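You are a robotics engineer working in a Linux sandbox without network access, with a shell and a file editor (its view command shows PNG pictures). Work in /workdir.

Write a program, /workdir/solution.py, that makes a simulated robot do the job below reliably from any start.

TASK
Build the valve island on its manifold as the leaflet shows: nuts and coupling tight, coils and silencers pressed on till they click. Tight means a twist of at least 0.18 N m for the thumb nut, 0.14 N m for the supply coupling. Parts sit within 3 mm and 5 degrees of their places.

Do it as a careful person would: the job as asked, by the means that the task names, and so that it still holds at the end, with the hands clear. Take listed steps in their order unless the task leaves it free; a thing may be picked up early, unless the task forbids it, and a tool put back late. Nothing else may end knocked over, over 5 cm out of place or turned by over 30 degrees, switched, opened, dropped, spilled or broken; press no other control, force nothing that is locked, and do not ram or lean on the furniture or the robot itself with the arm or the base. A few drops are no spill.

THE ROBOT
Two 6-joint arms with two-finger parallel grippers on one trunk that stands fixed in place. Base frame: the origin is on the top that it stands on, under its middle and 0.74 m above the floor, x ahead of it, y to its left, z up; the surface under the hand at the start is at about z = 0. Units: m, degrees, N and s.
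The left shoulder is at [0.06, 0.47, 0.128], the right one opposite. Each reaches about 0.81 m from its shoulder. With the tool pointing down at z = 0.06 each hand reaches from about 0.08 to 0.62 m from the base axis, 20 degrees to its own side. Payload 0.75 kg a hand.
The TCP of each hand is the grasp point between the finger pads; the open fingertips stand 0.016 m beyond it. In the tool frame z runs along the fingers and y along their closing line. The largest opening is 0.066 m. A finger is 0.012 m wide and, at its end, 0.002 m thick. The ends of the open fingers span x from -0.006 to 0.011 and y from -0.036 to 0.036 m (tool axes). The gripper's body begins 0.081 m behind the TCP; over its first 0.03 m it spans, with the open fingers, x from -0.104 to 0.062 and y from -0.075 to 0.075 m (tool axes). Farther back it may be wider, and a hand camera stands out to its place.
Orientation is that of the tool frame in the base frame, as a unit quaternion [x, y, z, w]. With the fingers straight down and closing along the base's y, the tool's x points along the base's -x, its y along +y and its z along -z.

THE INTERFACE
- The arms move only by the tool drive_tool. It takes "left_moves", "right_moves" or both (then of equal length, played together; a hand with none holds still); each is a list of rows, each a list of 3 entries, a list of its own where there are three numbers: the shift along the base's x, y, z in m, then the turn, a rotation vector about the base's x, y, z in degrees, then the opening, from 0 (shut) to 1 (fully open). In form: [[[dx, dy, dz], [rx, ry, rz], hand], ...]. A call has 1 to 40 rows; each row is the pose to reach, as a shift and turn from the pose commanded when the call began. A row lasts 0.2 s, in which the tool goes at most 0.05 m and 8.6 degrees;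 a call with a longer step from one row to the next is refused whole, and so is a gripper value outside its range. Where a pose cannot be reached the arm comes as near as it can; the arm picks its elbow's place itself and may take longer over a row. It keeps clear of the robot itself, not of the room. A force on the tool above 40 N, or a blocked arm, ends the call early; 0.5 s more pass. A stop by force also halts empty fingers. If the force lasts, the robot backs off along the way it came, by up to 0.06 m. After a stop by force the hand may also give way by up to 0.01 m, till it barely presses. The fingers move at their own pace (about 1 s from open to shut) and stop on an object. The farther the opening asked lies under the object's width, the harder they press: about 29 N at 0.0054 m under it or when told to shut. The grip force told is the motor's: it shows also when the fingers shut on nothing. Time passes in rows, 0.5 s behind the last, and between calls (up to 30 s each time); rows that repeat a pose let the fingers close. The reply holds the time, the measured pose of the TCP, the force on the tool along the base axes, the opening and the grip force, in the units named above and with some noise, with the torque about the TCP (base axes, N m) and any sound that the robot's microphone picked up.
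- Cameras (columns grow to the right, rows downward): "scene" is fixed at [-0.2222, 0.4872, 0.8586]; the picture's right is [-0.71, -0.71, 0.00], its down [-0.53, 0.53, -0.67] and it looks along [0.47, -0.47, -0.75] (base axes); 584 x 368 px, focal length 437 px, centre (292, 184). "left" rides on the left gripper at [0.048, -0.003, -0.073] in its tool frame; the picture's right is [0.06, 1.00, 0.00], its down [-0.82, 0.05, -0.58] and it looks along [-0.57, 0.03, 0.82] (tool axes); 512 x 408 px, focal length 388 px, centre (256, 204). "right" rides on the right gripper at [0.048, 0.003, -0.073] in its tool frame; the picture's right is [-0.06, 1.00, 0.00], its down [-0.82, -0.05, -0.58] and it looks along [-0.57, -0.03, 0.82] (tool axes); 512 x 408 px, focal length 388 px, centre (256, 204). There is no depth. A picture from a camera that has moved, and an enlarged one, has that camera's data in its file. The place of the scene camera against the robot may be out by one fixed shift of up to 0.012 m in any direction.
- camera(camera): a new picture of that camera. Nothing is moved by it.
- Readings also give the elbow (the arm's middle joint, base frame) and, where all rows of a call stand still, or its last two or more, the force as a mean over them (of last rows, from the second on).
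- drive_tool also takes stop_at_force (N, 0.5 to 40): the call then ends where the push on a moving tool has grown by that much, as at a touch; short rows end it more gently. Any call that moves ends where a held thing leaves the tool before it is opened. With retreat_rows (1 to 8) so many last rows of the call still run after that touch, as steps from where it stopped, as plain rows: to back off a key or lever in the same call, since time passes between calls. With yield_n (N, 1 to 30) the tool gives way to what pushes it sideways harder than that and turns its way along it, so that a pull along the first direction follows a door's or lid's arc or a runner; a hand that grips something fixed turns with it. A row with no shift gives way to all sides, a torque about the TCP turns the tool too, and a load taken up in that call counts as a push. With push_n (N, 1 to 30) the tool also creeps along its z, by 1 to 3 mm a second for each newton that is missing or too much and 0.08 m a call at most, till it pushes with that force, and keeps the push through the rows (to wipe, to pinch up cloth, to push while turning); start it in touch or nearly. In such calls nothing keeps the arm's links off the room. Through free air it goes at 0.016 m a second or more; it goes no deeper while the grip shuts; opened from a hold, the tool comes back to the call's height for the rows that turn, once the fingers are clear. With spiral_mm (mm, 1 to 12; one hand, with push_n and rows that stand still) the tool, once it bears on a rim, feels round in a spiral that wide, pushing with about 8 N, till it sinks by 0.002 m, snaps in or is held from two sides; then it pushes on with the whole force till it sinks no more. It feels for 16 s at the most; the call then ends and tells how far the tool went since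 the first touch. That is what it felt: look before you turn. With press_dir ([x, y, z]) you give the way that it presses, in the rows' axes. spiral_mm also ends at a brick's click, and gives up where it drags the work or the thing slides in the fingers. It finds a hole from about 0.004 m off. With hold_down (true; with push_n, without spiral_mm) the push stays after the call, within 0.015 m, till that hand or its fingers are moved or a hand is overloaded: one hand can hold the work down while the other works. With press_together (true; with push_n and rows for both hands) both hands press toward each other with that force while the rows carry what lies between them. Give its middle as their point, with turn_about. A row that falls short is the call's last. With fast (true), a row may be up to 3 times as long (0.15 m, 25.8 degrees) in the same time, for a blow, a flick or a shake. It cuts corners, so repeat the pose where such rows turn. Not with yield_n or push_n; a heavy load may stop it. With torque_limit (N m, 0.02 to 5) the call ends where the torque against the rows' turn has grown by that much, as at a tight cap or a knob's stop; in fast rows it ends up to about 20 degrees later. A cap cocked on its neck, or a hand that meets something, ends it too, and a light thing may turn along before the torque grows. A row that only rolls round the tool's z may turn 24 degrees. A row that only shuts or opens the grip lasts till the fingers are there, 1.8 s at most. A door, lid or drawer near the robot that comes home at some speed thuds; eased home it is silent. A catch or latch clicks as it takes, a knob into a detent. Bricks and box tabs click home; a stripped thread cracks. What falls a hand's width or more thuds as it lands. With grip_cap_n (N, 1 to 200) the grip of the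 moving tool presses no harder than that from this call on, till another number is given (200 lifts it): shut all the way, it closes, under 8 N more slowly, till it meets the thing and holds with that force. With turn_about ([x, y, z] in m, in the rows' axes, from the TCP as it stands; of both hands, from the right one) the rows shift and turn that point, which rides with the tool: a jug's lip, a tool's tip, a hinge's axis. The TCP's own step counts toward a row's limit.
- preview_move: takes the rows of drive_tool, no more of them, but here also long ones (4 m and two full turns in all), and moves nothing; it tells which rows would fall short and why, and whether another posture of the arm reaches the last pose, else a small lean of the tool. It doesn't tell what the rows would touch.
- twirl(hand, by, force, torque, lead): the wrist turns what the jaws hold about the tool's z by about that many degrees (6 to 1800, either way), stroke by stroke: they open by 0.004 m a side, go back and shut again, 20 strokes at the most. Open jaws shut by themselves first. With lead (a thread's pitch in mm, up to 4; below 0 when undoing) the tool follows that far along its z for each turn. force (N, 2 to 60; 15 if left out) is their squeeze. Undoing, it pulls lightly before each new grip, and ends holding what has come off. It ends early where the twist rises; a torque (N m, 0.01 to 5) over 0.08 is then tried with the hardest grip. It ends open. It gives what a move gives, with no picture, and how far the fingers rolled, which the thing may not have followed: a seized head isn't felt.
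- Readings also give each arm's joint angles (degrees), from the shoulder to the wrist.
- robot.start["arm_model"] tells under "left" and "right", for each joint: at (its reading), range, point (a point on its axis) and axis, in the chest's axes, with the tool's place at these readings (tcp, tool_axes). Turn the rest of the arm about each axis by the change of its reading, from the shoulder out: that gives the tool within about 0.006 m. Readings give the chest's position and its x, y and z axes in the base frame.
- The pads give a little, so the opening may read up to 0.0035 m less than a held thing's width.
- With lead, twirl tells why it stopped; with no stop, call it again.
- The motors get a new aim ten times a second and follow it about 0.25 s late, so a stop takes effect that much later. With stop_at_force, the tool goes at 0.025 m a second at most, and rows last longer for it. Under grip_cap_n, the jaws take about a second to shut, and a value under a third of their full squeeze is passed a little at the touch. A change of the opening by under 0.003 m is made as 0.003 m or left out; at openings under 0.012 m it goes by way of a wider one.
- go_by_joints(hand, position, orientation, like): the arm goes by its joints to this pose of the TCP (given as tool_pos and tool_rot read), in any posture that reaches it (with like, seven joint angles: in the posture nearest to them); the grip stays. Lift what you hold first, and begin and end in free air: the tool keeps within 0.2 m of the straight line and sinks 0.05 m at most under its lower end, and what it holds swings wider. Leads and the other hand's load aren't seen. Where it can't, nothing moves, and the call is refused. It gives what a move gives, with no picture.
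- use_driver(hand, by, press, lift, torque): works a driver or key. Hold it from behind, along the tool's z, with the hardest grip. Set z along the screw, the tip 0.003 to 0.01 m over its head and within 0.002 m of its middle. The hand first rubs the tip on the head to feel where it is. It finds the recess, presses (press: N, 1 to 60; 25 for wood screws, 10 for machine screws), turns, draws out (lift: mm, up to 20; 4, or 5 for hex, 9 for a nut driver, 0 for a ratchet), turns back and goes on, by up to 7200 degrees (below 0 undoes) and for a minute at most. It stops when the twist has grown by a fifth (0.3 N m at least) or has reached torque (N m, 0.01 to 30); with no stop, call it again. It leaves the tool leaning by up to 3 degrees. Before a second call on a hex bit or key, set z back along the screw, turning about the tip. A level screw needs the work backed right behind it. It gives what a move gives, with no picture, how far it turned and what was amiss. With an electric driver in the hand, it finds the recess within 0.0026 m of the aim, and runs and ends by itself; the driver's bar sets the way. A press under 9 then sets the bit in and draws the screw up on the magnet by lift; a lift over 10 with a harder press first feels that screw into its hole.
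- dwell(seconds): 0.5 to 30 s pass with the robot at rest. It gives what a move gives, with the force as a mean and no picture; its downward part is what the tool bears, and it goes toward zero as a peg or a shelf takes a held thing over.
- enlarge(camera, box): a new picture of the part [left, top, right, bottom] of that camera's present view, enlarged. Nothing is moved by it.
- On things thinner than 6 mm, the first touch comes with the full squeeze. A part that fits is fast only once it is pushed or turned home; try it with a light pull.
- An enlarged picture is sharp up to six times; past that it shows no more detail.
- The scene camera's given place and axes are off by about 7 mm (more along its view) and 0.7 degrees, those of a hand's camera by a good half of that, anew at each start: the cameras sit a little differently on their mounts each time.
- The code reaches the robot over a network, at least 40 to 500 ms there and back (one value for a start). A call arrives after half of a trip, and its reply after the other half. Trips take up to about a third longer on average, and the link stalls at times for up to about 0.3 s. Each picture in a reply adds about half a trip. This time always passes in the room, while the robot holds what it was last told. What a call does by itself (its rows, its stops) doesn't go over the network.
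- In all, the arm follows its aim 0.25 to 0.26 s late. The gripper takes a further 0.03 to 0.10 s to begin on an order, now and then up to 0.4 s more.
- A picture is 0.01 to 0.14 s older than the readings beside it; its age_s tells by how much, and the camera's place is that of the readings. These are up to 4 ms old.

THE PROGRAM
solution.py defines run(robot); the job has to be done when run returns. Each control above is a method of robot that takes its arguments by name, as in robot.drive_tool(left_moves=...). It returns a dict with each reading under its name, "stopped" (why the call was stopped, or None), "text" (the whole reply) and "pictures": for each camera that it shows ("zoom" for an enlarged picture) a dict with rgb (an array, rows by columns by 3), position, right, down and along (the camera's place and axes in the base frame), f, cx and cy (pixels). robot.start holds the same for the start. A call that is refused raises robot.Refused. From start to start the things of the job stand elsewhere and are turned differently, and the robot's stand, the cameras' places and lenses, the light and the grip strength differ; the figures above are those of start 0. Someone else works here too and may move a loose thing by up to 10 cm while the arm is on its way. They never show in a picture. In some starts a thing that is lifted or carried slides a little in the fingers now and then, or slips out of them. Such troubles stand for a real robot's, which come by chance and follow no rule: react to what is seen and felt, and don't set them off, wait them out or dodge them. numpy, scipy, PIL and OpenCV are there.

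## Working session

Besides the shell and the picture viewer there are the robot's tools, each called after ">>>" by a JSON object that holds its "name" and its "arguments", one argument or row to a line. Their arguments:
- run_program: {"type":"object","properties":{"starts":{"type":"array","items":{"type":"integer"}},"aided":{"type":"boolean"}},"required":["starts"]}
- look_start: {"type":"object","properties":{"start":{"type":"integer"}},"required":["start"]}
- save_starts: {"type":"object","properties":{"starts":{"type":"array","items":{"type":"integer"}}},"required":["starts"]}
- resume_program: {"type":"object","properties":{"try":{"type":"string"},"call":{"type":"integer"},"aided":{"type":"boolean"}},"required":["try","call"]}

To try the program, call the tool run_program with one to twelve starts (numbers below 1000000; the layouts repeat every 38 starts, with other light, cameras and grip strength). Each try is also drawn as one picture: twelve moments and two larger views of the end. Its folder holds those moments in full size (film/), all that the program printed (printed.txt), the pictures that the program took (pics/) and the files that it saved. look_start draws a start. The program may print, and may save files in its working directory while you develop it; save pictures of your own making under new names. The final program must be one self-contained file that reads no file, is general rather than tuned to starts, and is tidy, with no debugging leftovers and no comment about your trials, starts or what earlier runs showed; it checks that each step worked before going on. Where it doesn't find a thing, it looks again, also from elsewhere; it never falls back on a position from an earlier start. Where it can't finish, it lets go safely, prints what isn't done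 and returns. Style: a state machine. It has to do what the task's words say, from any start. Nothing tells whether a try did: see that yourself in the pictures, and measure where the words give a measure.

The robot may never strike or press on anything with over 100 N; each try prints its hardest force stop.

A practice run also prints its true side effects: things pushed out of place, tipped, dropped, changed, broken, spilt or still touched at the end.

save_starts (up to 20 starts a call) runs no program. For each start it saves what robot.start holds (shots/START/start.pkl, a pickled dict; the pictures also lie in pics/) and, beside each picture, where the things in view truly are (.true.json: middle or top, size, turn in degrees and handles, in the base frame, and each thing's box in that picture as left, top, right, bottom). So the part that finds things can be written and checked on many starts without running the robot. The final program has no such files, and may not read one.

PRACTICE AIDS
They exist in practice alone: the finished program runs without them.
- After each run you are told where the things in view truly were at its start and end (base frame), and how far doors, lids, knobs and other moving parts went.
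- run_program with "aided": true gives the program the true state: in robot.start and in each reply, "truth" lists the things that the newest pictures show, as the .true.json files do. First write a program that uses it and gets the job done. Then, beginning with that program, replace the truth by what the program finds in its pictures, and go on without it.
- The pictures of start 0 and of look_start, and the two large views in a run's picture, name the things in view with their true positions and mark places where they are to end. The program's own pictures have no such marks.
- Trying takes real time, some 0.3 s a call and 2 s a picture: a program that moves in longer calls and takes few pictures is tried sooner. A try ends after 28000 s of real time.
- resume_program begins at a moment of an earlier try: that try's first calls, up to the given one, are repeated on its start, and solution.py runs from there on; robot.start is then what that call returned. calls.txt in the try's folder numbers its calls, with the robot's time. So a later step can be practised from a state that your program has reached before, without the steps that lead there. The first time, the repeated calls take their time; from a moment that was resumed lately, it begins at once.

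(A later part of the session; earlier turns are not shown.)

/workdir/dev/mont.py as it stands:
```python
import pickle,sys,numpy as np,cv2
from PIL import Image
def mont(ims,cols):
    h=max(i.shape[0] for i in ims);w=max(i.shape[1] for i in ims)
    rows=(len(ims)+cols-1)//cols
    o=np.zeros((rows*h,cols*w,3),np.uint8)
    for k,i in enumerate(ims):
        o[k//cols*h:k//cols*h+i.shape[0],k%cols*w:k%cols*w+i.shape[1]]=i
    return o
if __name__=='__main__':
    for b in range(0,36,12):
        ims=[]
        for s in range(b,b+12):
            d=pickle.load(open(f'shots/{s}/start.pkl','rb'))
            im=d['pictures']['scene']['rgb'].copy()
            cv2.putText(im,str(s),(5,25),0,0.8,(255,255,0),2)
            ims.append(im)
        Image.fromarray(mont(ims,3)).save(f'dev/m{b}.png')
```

View /workdir/dev/m0.png

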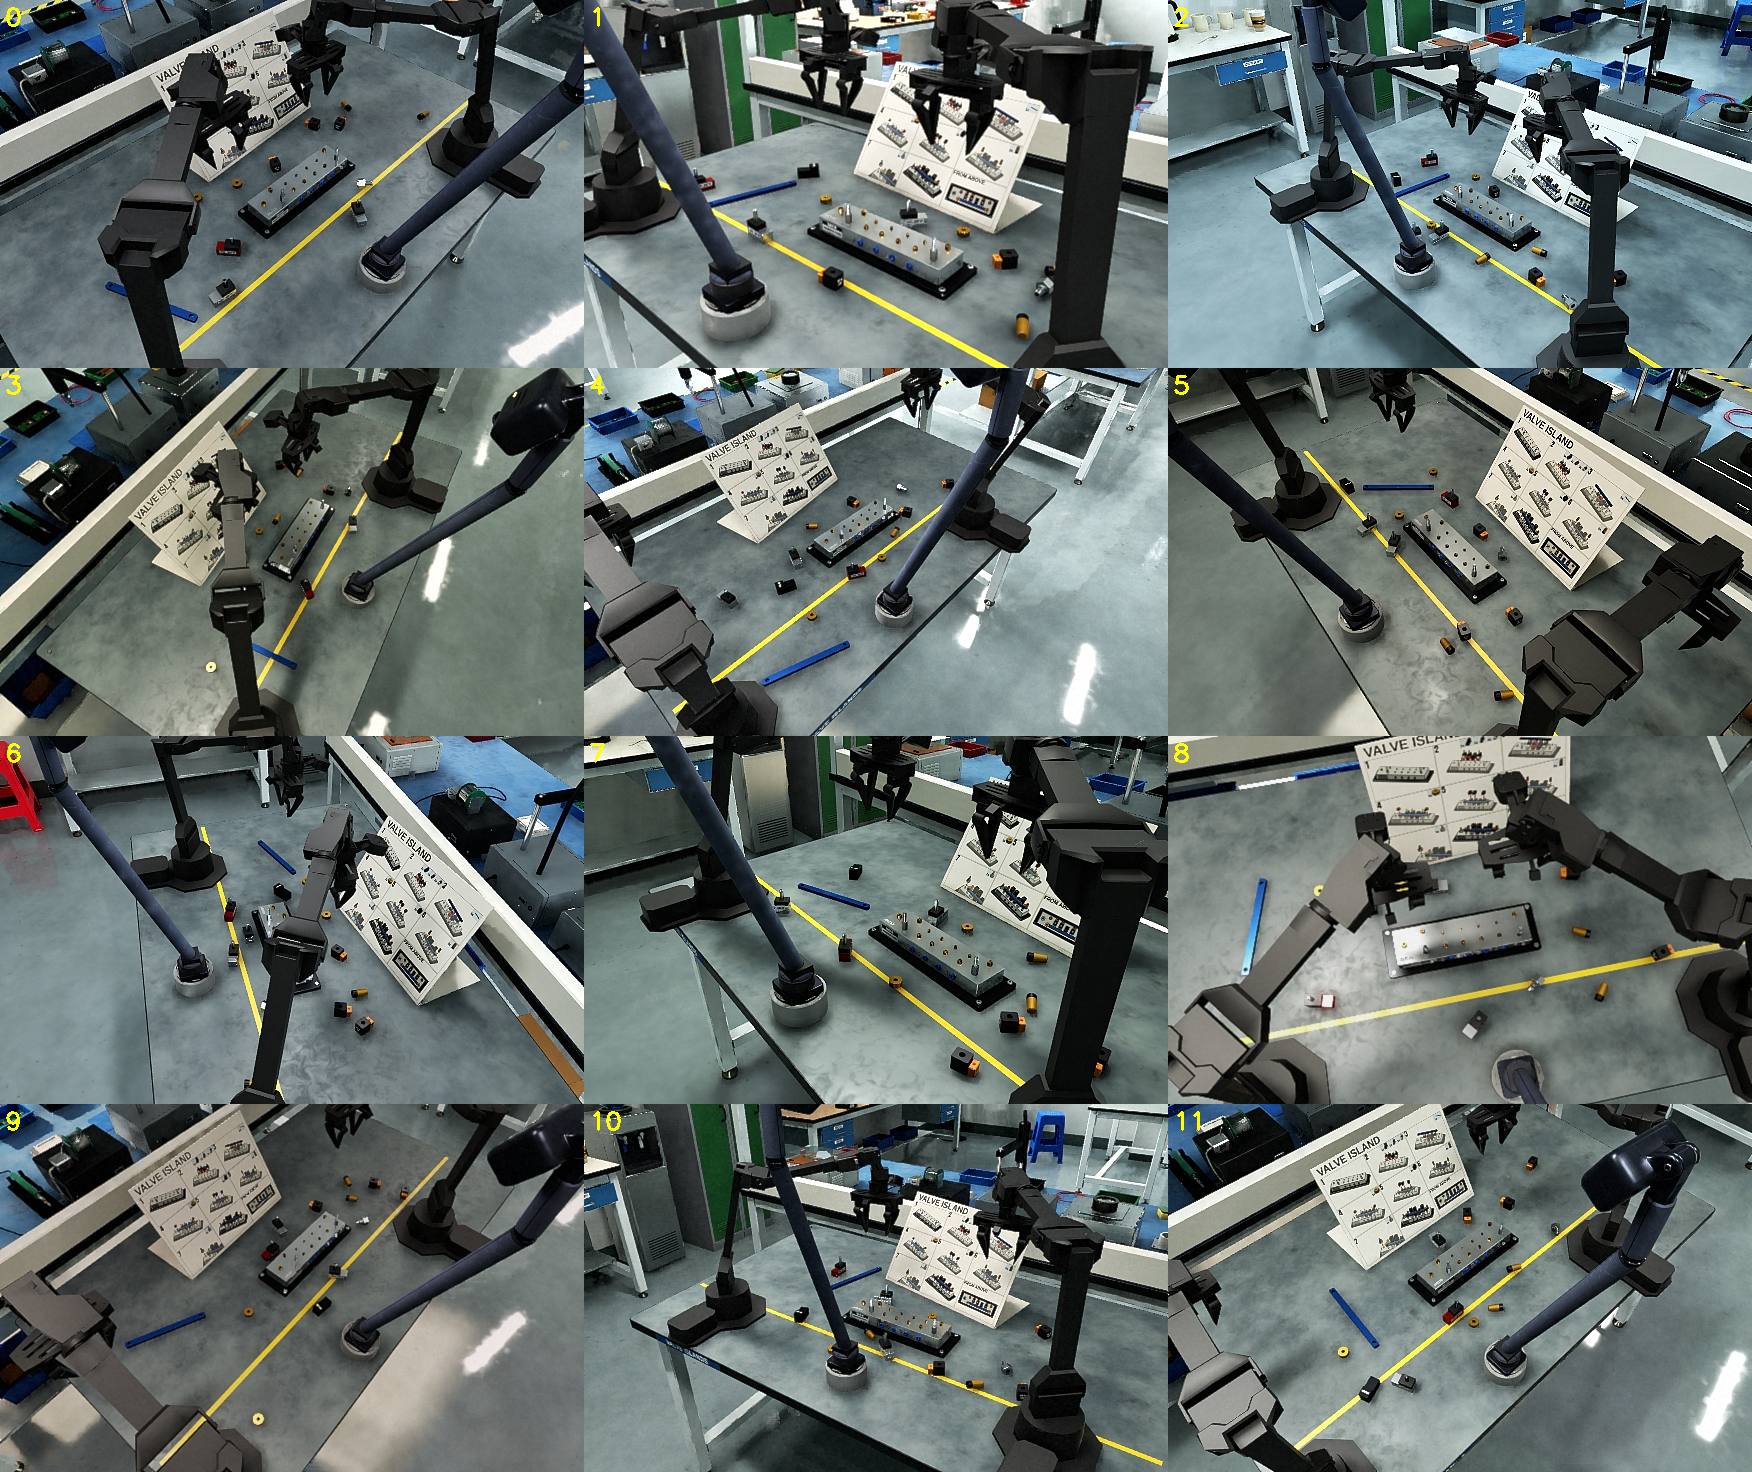

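View /workdir/dev/m12.png

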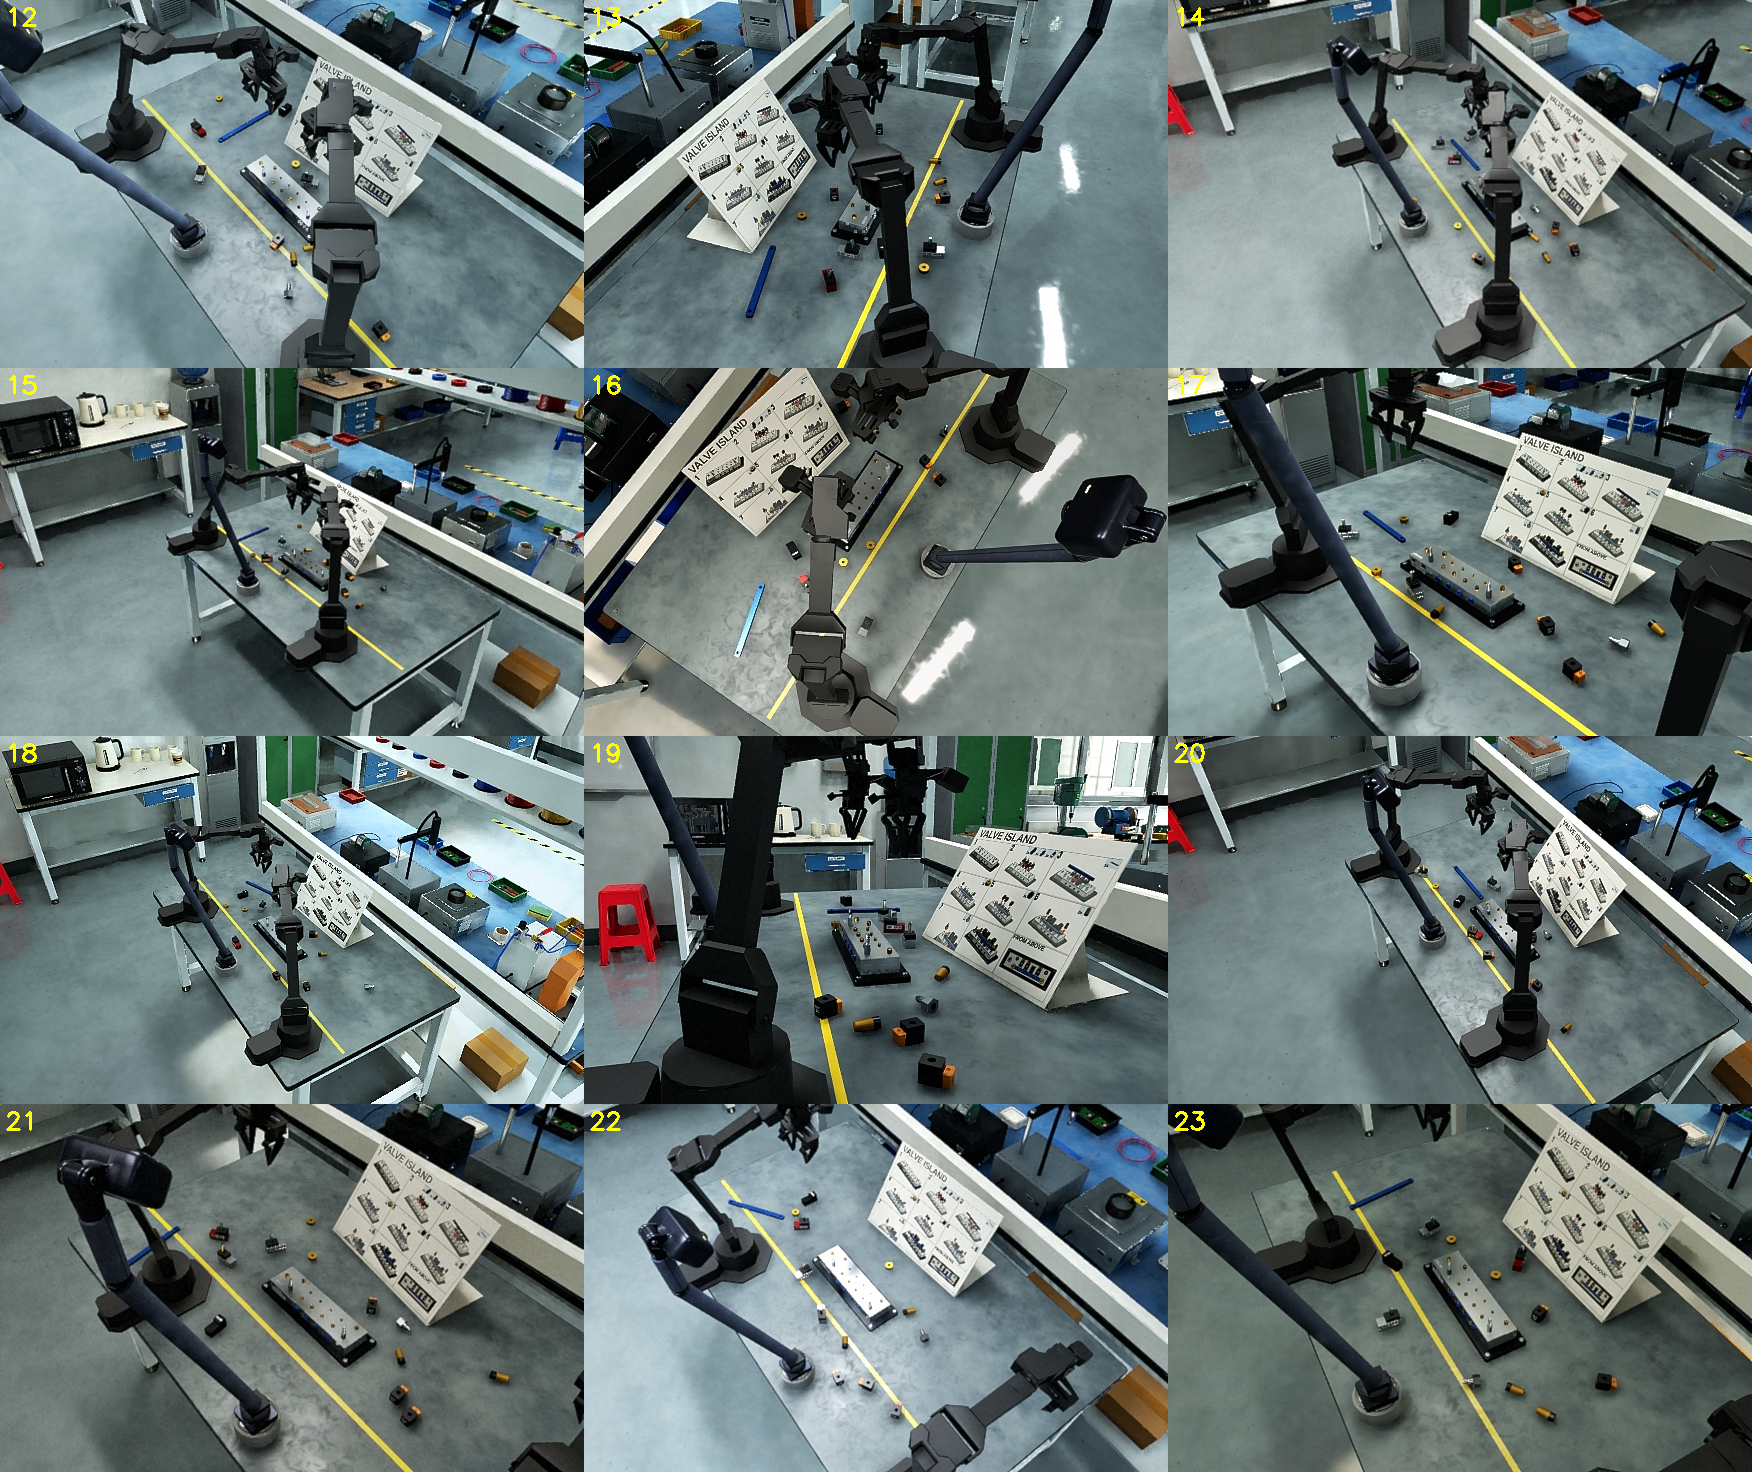

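View /workdir/dev/m24.png

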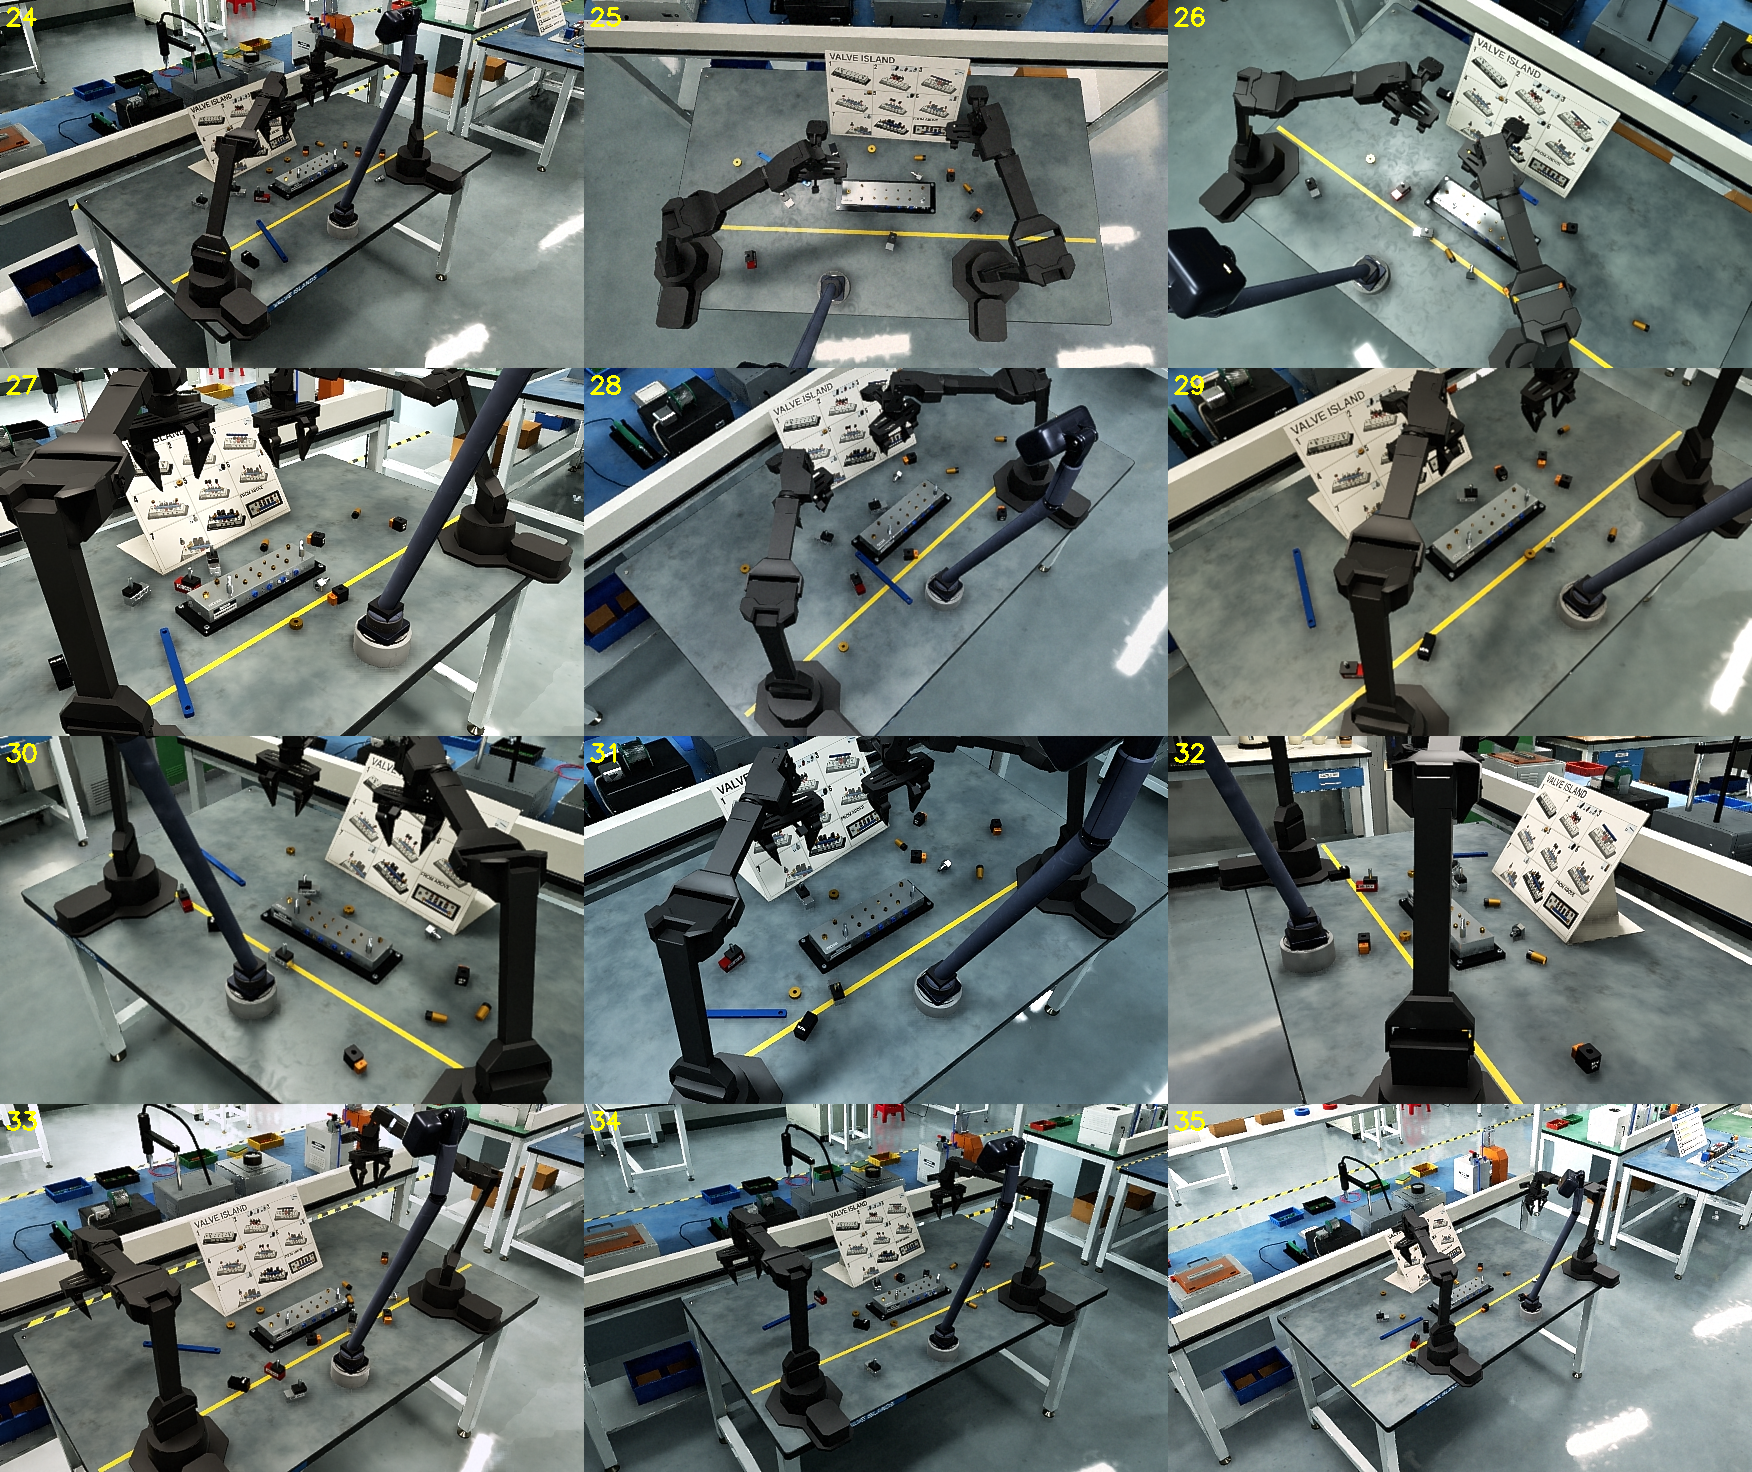

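```bash
cd /workdir; cat > solution.py <<'E'
import numpy as np, time
def run(robot):
    t=robot.start.get('truth')
    print(t)
    print([m for m in dir(robot) if not m.startswith('_')])
    r=robot.enlarge(camera='scene',box=[300,55,510,240])
    print(r['text'])
    print({k:(v if k!='rgb' else v.shape) for k,v in r['pictures']['zoom'].items()})
    for y in (70,115,160):
        for x in (310,365,415):
            r=robot.enlarge(camera='scene',box=[x,y,x+97,y+61])
    r=robot.enlarge(camera='scene',box=[220,170,370,265])
E
```

```text
(no output)
```

>>> {"name": "run_program", "arguments": {
  "starts": [17],
  "aided": true
}}

```text
start 17: the program ran to its end; ended at 2 s after 11 calls; force stops 0; side effects: none; picture: runs/004_start17/film.png
truly, at the start (base frame, m): silver air valve middle [0.202, 0.198, 0.03], turned -17.0 degrees; silver air valve middle [0.231, 0.529, 0.03], turned 52.0 degrees; blanking block middle [0.501, 0.408, 0.015], turned 110.0 degrees; clamp bar middle [0.334, 0.513, 0.005], turned -94.0 degrees; thumb nut middle [0.396, 0.497, 0.008], turned 2.0 degrees; thumb nut middle [0.183, 0.328, 0.008], turned 102.0 degrees; solenoid coil middle [0.263, -0.211, 0.014], turned 170.0 degrees; solenoid coil middle [0.328, -0.088, 0.014], turned -23.0 degrees; solenoid coil middle [0.448, 0.107, 0.014], turned 160.0 degrees; exhaust silencer middle [0.193, 0.105, 0.009], turned 20.0 degrees; exhaust silencer middle [0.494, -0.253, 0.009], turned -110.0 degrees; supply coupling middle [0.394, -0.223, 0.012], turned -169.0 degrees
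truly, at the end (base frame, m): silver air valve middle [0.202, 0.198, 0.03], turned -17.0 degrees; silver air valve middle [0.231, 0.529, 0.03], turned 52.0 degrees; blanking block middle [0.501, 0.408, 0.015], turned 110.0 degrees; clamp bar middle [0.334, 0.513, 0.005], turned -94.0 degrees; thumb nut middle [0.396, 0.497, 0.008], turned 2.0 degrees; thumb nut middle [0.183, 0.328, 0.008], turned 102.0 degrees; solenoid coil middle [0.263, -0.211, 0.014], turned 170.0 degrees; solenoid coil middle [0.328, -0.088, 0.014], turned -23.0 degrees; solenoid coil middle [0.448, 0.107, 0.014], turned 160.0 degrees; exhaust silencer middle [0.193, 0.105, 0.009], turned 20.0 degrees; exhaust silencer middle [0.494, -0.253, 0.009], turned -110.0 degrees; supply coupling middle [0.394, -0.223, 0.012], turned -169.0 degrees
[{'name': 'silver air valve', 'centre': [0.202, 0.198, 0.03], 'size': [0.024, 0.054, 0.06], 'yaw': -17.0, 'tilt': 0, 'foot_top_z': [0.0, 0.06]}, {'name': 'silver air valve', 'centre': [0.231, 0.529, 0.03], 'size': [0.024, 0.054, 0.06], 'yaw': 52.0, 'tilt': 0, 'foot_top_z': [0.0, 0.06]}, {'name': 'blanking block', 'centre': [0.501, 0.408, 0.015], 'size': [0.024, 0.054, 0.03], 'yaw': 110.0, 'tilt': 0, 'foot_top_z': [0.0, 0.03]}, {'name': 'clamp bar', 'centre': [0.334, 0.513, 0.005], 'size': [0.22, 0.016, 0.01], 'yaw': -94.0, 'tilt': 0, 'foot_top_z': [0.0, 0.01]}, {'name': 'thumb nut', 'centre': [0.396, 0.497, 0.008], 'size': [0.026, 0.026, 0.015], 'yaw': 2.0, 'tilt': 0, 'foot_top_z': [0.0, 0.015]}, {'name': 'thumb nut', 'centre': [0.183, 0.328, 0.008], 'size': [0.026, 0.026, 0.015], 'yaw': 102.0, 'tilt': 0, 'foot_top_z': [0.0, 0.015]}, {'name': 'solenoid coil', 'centre': [0.263, -0.211, 0.014], 'size': [0.024, 0.041, 0.028], 'yaw': 170.0, 'tilt': 0, 'foot_top_z':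 [0.0, 0.028]}, {'name': 'solenoid coil', 'centre': [0.328, -0.088, 0.014], 'size': [0.024, 0.041, 0.028], 'yaw': -23.0, 'tilt': 0, 'foot_top_z': [0.0, 0.028]}, {'name': 'solenoid coil', 'centre': [0.448, 0.107, 0.014], 'size': [0.024, 0.041, 0.028], 'yaw': 160.0, 'tilt': 0, 'foot_top_z': [0.0, 0.028]}, {'name': 'exhaust silencer', 'centre': [0.193, 0.105, 0.009], 'size': [0.019, 0.019, 0.039], 'yaw': 20.0, 'tilt': 94, 'foot_top_z': [-0.002, 0.02]}, {'name': 'exhaust silencer', 'centre': [0.494, -0.253, 0.009], 'size': [0.019, 0.019, 0.039], 'yaw': -110.0, 'tilt': 94, 'foot_top_z': [-0.002, 0.02]}, {'name': 'supply coupling', 'centre': [0.394, -0.223, 0.012], 'size': [0.026, 0.024, 0.037], 'yaw': -169.0, 'tilt': 90, 'foot_top_z': [0.0, 0.024]}]
['Refused', 'start']
1.99 times; it has an f, cx and cy of its own
{'position': array([-0.3568, -0.5706,  0.7171]), 'right': array([ 0.7416, -0.6708,  0.    ]), 'down': array([-0.3563, -0.3939, -0.8473]), 'along': array([ 0.5684,  0.6284, -0.5311]), 'f': 1005.6, 'cx': 67.2, 'cy': 256.6, 'age_s': 0.025, 'rgb': (368, 584, 3)}
```

```bash
cd /workdir; ls -R runs/004_start17; cat runs/004_start17/calls.txt; cat > dev/mm.py <<'E'
import sys,numpy as np,cv2,os
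sys.path.insert(0,'/workdir/dev')
from mont import mont
from PIL import Image
out=sys.argv[1];cols=int(sys.argv[2]);sc=float(sys.argv[3])
ims=[]
for f in sys.argv[4:]:
    im=np.array(Image.open(f).convert('RGB'))
    if sc!=1: im=cv2.resize(im,None,fx=sc,fy=sc,interpolation=cv2.INTER_AREA if sc<1 else cv2.INTER_CUBIC)
    cv2.putText(im,os.path.basename(f)[:-4],(3,14),0,0.5,(255,0,255),1)
    ims.append(im)
Image.fromarray(mont(ims,cols)).save(out)
E
python3 dev/mm.py dev/a.png 3 1 $(ls runs/004_start17/pics/*zoom*.png | tail -n +2)
```

```text
runs/004_start17:
calls.txt
film
film.png
pics
printed.txt
solution.py

runs/004_start17/film:
00_0s.png
01_0s.png
02_0s.png
03_0s.png
04_0s.png
05_0s.png
06_2s.png
07_2s.png
08_2s.png
09_2s.png
10_2s.png
11_2s.png

runs/004_start17/pics:
000_left.json
000_left.png
000_right.json
000_right.png
000_scene.json
000_scene.png
001_zoom.json
001_zoom.png
002_zoom.json
002_zoom.png
003_zoom.json
003_zoom.png
004_zoom.json
004_zoom.png
005_zoom.json
005_zoom.png
006_zoom.json
006_zoom.png
007_zoom.json
007_zoom.png
008_zoom.json
008_zoom.png
009_zoom.json
009_zoom.png
010_zoom.json
010_zoom.png
011_zoom.json
011_zoom.png
1 0.1 s enlarge
2 0.2 s enlarge
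3 0.4 s enlarge
4 0.5 s enlarge
5 0.7 s enlarge
6 0.8 s enlarge
7 0.9 s enlarge
8 1.1 s enlarge
9 1.2 s enlarge
10 1.3 s enlarge
11 1.5 s enlarge
```

View /workdir/dev/a.png

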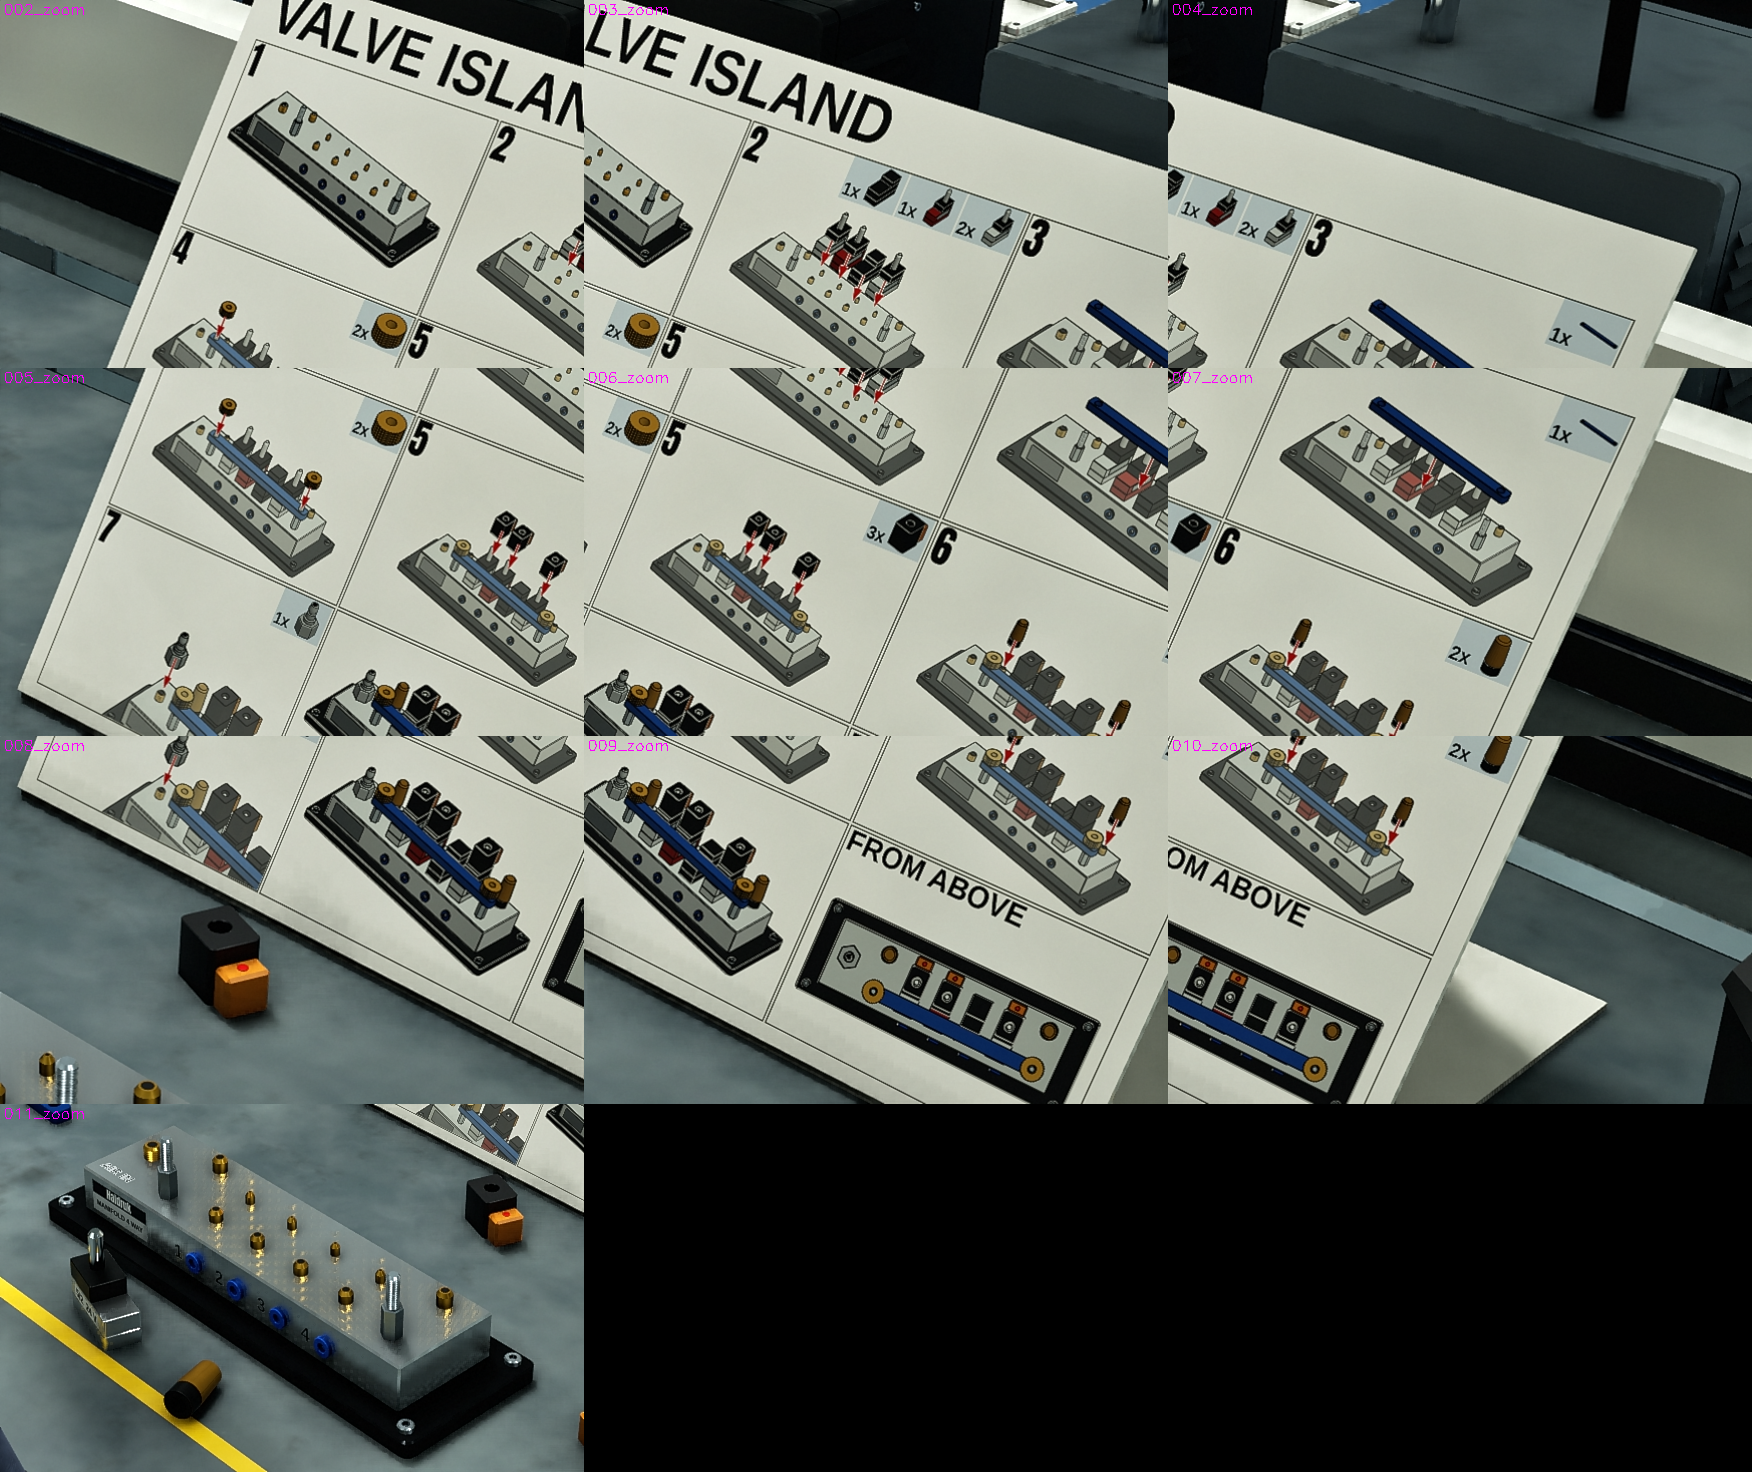

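```bash
cd /workdir; cat > dev/stats.py <<'E'
import json,numpy as np,collections
import matplotlib
E
python3 -c "import matplotlib; print(matplotlib.__version__)"; python3 -c "import torch"; python3 -c "import sklearn";  python3 -c "import numba"; python3 -c "import mujoco"; which gcc g++ cc clang; pip list 2>/dev/null; lscpu | head -40
python3 - <<'E'
import json,numpy as np,collections
S=collections.defaultdict(list)
for s in range(38):
    T={}
    for c in ('scene','left','right'):
        for t in json.load(open(f'/workdir/shots/{s}/pics/000_{c}.true.json'))['things']:
            T[(t['name'],tuple(t['centre']))]=t
    print(s,len(T),[ (t['name'],t['centre'],t['yaw']) for t in T.values() if t['name'] in('leaflet',) or 'manif' in t['name']])
    for t in T.values(): S[t['name']].append(t['centre']+[t['yaw'],t['tilt']]+t['size'])
np.set_printoptions(precision=3,suppress=True,linewidth=200)
for k,v in S.items():
    v=np.array(v);print(k,len(v),v.min(0),v.max(0))
E
```

```text
0 14 [('leaflet', [0.593, -0.107, 0.133], -86.0)]
1 14 [('leaflet', [0.601, 0.031, 0.133], -95.0)]
2 14 [('leaflet', [0.568, -0.02, 0.133], -92.0)]
3 13 [('leaflet', [0.535, 0.003, 0.133], -88.0)]
4 13 []
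5 13 []
6 14 [('leaflet', [0.57, -0.01, 0.133], -81.0)]
7 13 [('leaflet', [0.616, -0.044, 0.133], -92.0)]
8 13 [('leaflet', [0.589, -0.029, 0.133], -86.0)]
9 14 [('leaflet', [0.594, -0.063, 0.133], -88.0)]
10 14 [('leaflet', [0.523, -0.038, 0.133], -102.0)]
11 14 [('leaflet', [0.558, -0.138, 0.133], -89.0)]
12 14 [('leaflet', [0.548, -0.081, 0.133], -85.0)]
13 14 [('leaflet', [0.613, 0.087, 0.133], -88.0)]
14 13 [('leaflet', [0.596, -0.047, 0.133], -90.0)]
15 11 [('leaflet', [0.573, -0.017, 0.133], -101.0)]
16 14 [('leaflet', [0.565, -0.002, 0.133], -100.0)]
17 12 []
18 12 [('leaflet', [0.604, 0.063, 0.133], -87.0)]
19 14 [('leaflet', [0.586, -0.098, 0.133], -81.0)]
20 14 [('leaflet', [0.559, -0.093, 0.133], -98.0)]
21 13 []
22 13 []
23 13 [('leaflet', [0.625, 0.17, 0.133], -87.0)]
24 14 [('leaflet', [0.593, -0.076, 0.133], -87.0)]
25 14 [('leaflet', [0.601, -0.165, 0.133], -92.0)]
26 14 [('leaflet', [0.586, -0.091, 0.133], -89.0)]
27 13 [('leaflet', [0.59, -0.039, 0.133], -85.0)]
28 14 [('leaflet', [0.559, -0.17, 0.133], -100.0)]
29 14 [('leaflet', [0.6, 0.063, 0.133], -89.0)]
30 13 [('leaflet', [0.563, -0.016, 0.133], -98.0)]
31 14 [('leaflet', [0.57, -0.042, 0.133], -84.0)]
32 13 [('leaflet', [0.611, 0.021, 0.133], -98.0)]
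33 14 [('leaflet', [0.514, -0.08, 0.133], -86.0)]
34 14 [('leaflet', [0.608, -0.162, 0.133], -80.0)]
35 11 [('leaflet', [0.616, 0.101, 0.133], -80.0)]
36 14 [('leaflet', [0.59, -0.102, 0.133], -97.0)]
37 13 [('leaflet', [0.599, 0.04, 0.133], -87.0)]
silver air valve 76 [   0.028   -0.224    0.03  -180.       0.       0.024    0.054    0.06 ] [  0.451   0.593   0.03  176.      0.      0.024   0.054   0.06 ]
red air valve 37 [   0.075   -0.073    0.03  -178.       0.       0.024    0.054    0.06 ] [  0.476   0.553   0.03  173.      0.      0.024   0.054   0.06 ]
blanking block 37 [   0.074   -0.024    0.015 -176.       0.       0.024    0.054    0.03 ] [  0.564   0.547   0.015 180.      0.      0.024   0.054   0.03 ]
clamp bar 38 [   0.052   -0.138    0.005 -156.       0.       0.22     0.016    0.01 ] [  0.497   0.648   0.005 178.      0.      0.22    0.016   0.01 ]
thumb nut 70 [   0.063   -0.171    0.008 -177.       0.       0.026    0.026    0.015] [  0.576   0.523   0.008 179.      0.      0.026   0.026   0.015]
solenoid coil 108 [   0.012   -0.579    0.014 -180.       0.       0.024    0.041    0.028] [  0.537   0.132   0.014 172.      0.      0.024   0.041   0.028]
exhaust silencer 74 [   0.076   -0.639    0.009 -179.      94.       0.019    0.019    0.039] [  0.497   0.105   0.009 174.     94.      0.019   0.019   0.039]
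supply coupling 36 [   0.097   -0.442    0.012 -170.      90.       0.026    0.024    0.037] [  0.471  -0.021   0.012 173.     90.      0.026   0.024   0.037]
leaflet 33 [   0.514   -0.17     0.133 -102.       0.       0.42     0.193    0.265] [  0.625   0.17    0.133 -80.      0.      0.42    0.193   0.265]Traceback (most recent call last):
  File "<string>", line 1, in <module>
    import matplotlib; print(matplotlib.__version__)
    ^^^^^^^^^^^^^^^^^
ModuleNotFoundError: No module named 'matplotlib'
Traceback (most recent call last):
  File "<string>", line 1, in <module>
    import torch
ModuleNotFoundError: No module named 'torch'
Traceback (most recent call last):
  File "<string>", line 1, in <module>
    import sklearn
ModuleNotFoundError: No module named 'sklearn'
Traceback (most recent call last):
  File "<string>", line 1, in <module>
    import numba
ModuleNotFoundError: No module named 'numba'
which: no gcc in (/usr/local/sbin:/usr/local/bin:/usr/sbin:/usr/bin:/sbin:/bin)
which: no g++ in (/usr/local/sbin:/usr/local/bin:/usr/sbin:/usr/bin:/sbin:/bin)
which: no cc in (/usr/local/sbin:/usr/local/bin:/usr/sbin:/usr/bin:/sbin:/bin)
which: no clang in (/usr/local/sbin:/usr/local/bin:/usr/sbin:/usr/bin:/sbin:/bin)
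bash: lscpu: command not found
```

```bash
cd /workdir; cat > solution.py <<'E'
import numpy as np, time
from scipy.spatial.transform import Rotation as Rot
def proj(p,X):
    d=np.asarray(X)-p['position']; z=d@p['along']
    return np.stack([p['cx']+p['f']*(d@p['right'])/z,p['cy']+p['f']*(d@p['down'])/z],-1)
def run(robot):
    s=robot.start
    dl=np.array([0.3,0.47,0.3])-s['left_tool_pos']; dr=np.array([0.3,-0.47,0.3])-s['right_tool_pos']
    n=12
    r=robot.drive_tool(left_moves=[[list(dl*(i+1)/n),[0,0,0],1] for i in range(n)],right_moves=[[list(dr*(i+1)/n),[0,0,0],1] for i in range(n)])
    print(r['text']); print(list(r['pictures']), list(r))
    lf=[t for t in s['truth']+r['truth'] if t['name']=='leaflet']
    c=np.array(lf[0]['centre']) if lf else np.array([0.6,0,0.13])
    p=s['pictures']['scene']
    P=proj(p,np.array([c+[dx,dy,dz] for dx,dz in ((-0.1,-0.13),(0.06,0.13)) for dy in (-0.22,0.22)]))
    b=[max(0,P[:,0].min()),max(0,P[:,1].min()),min(583,P[:,0].max()),min(367,P[:,1].max())]
    r=robot.enlarge(camera='scene',box=[int(v) for v in b])
E
```

```text
(no output)
```

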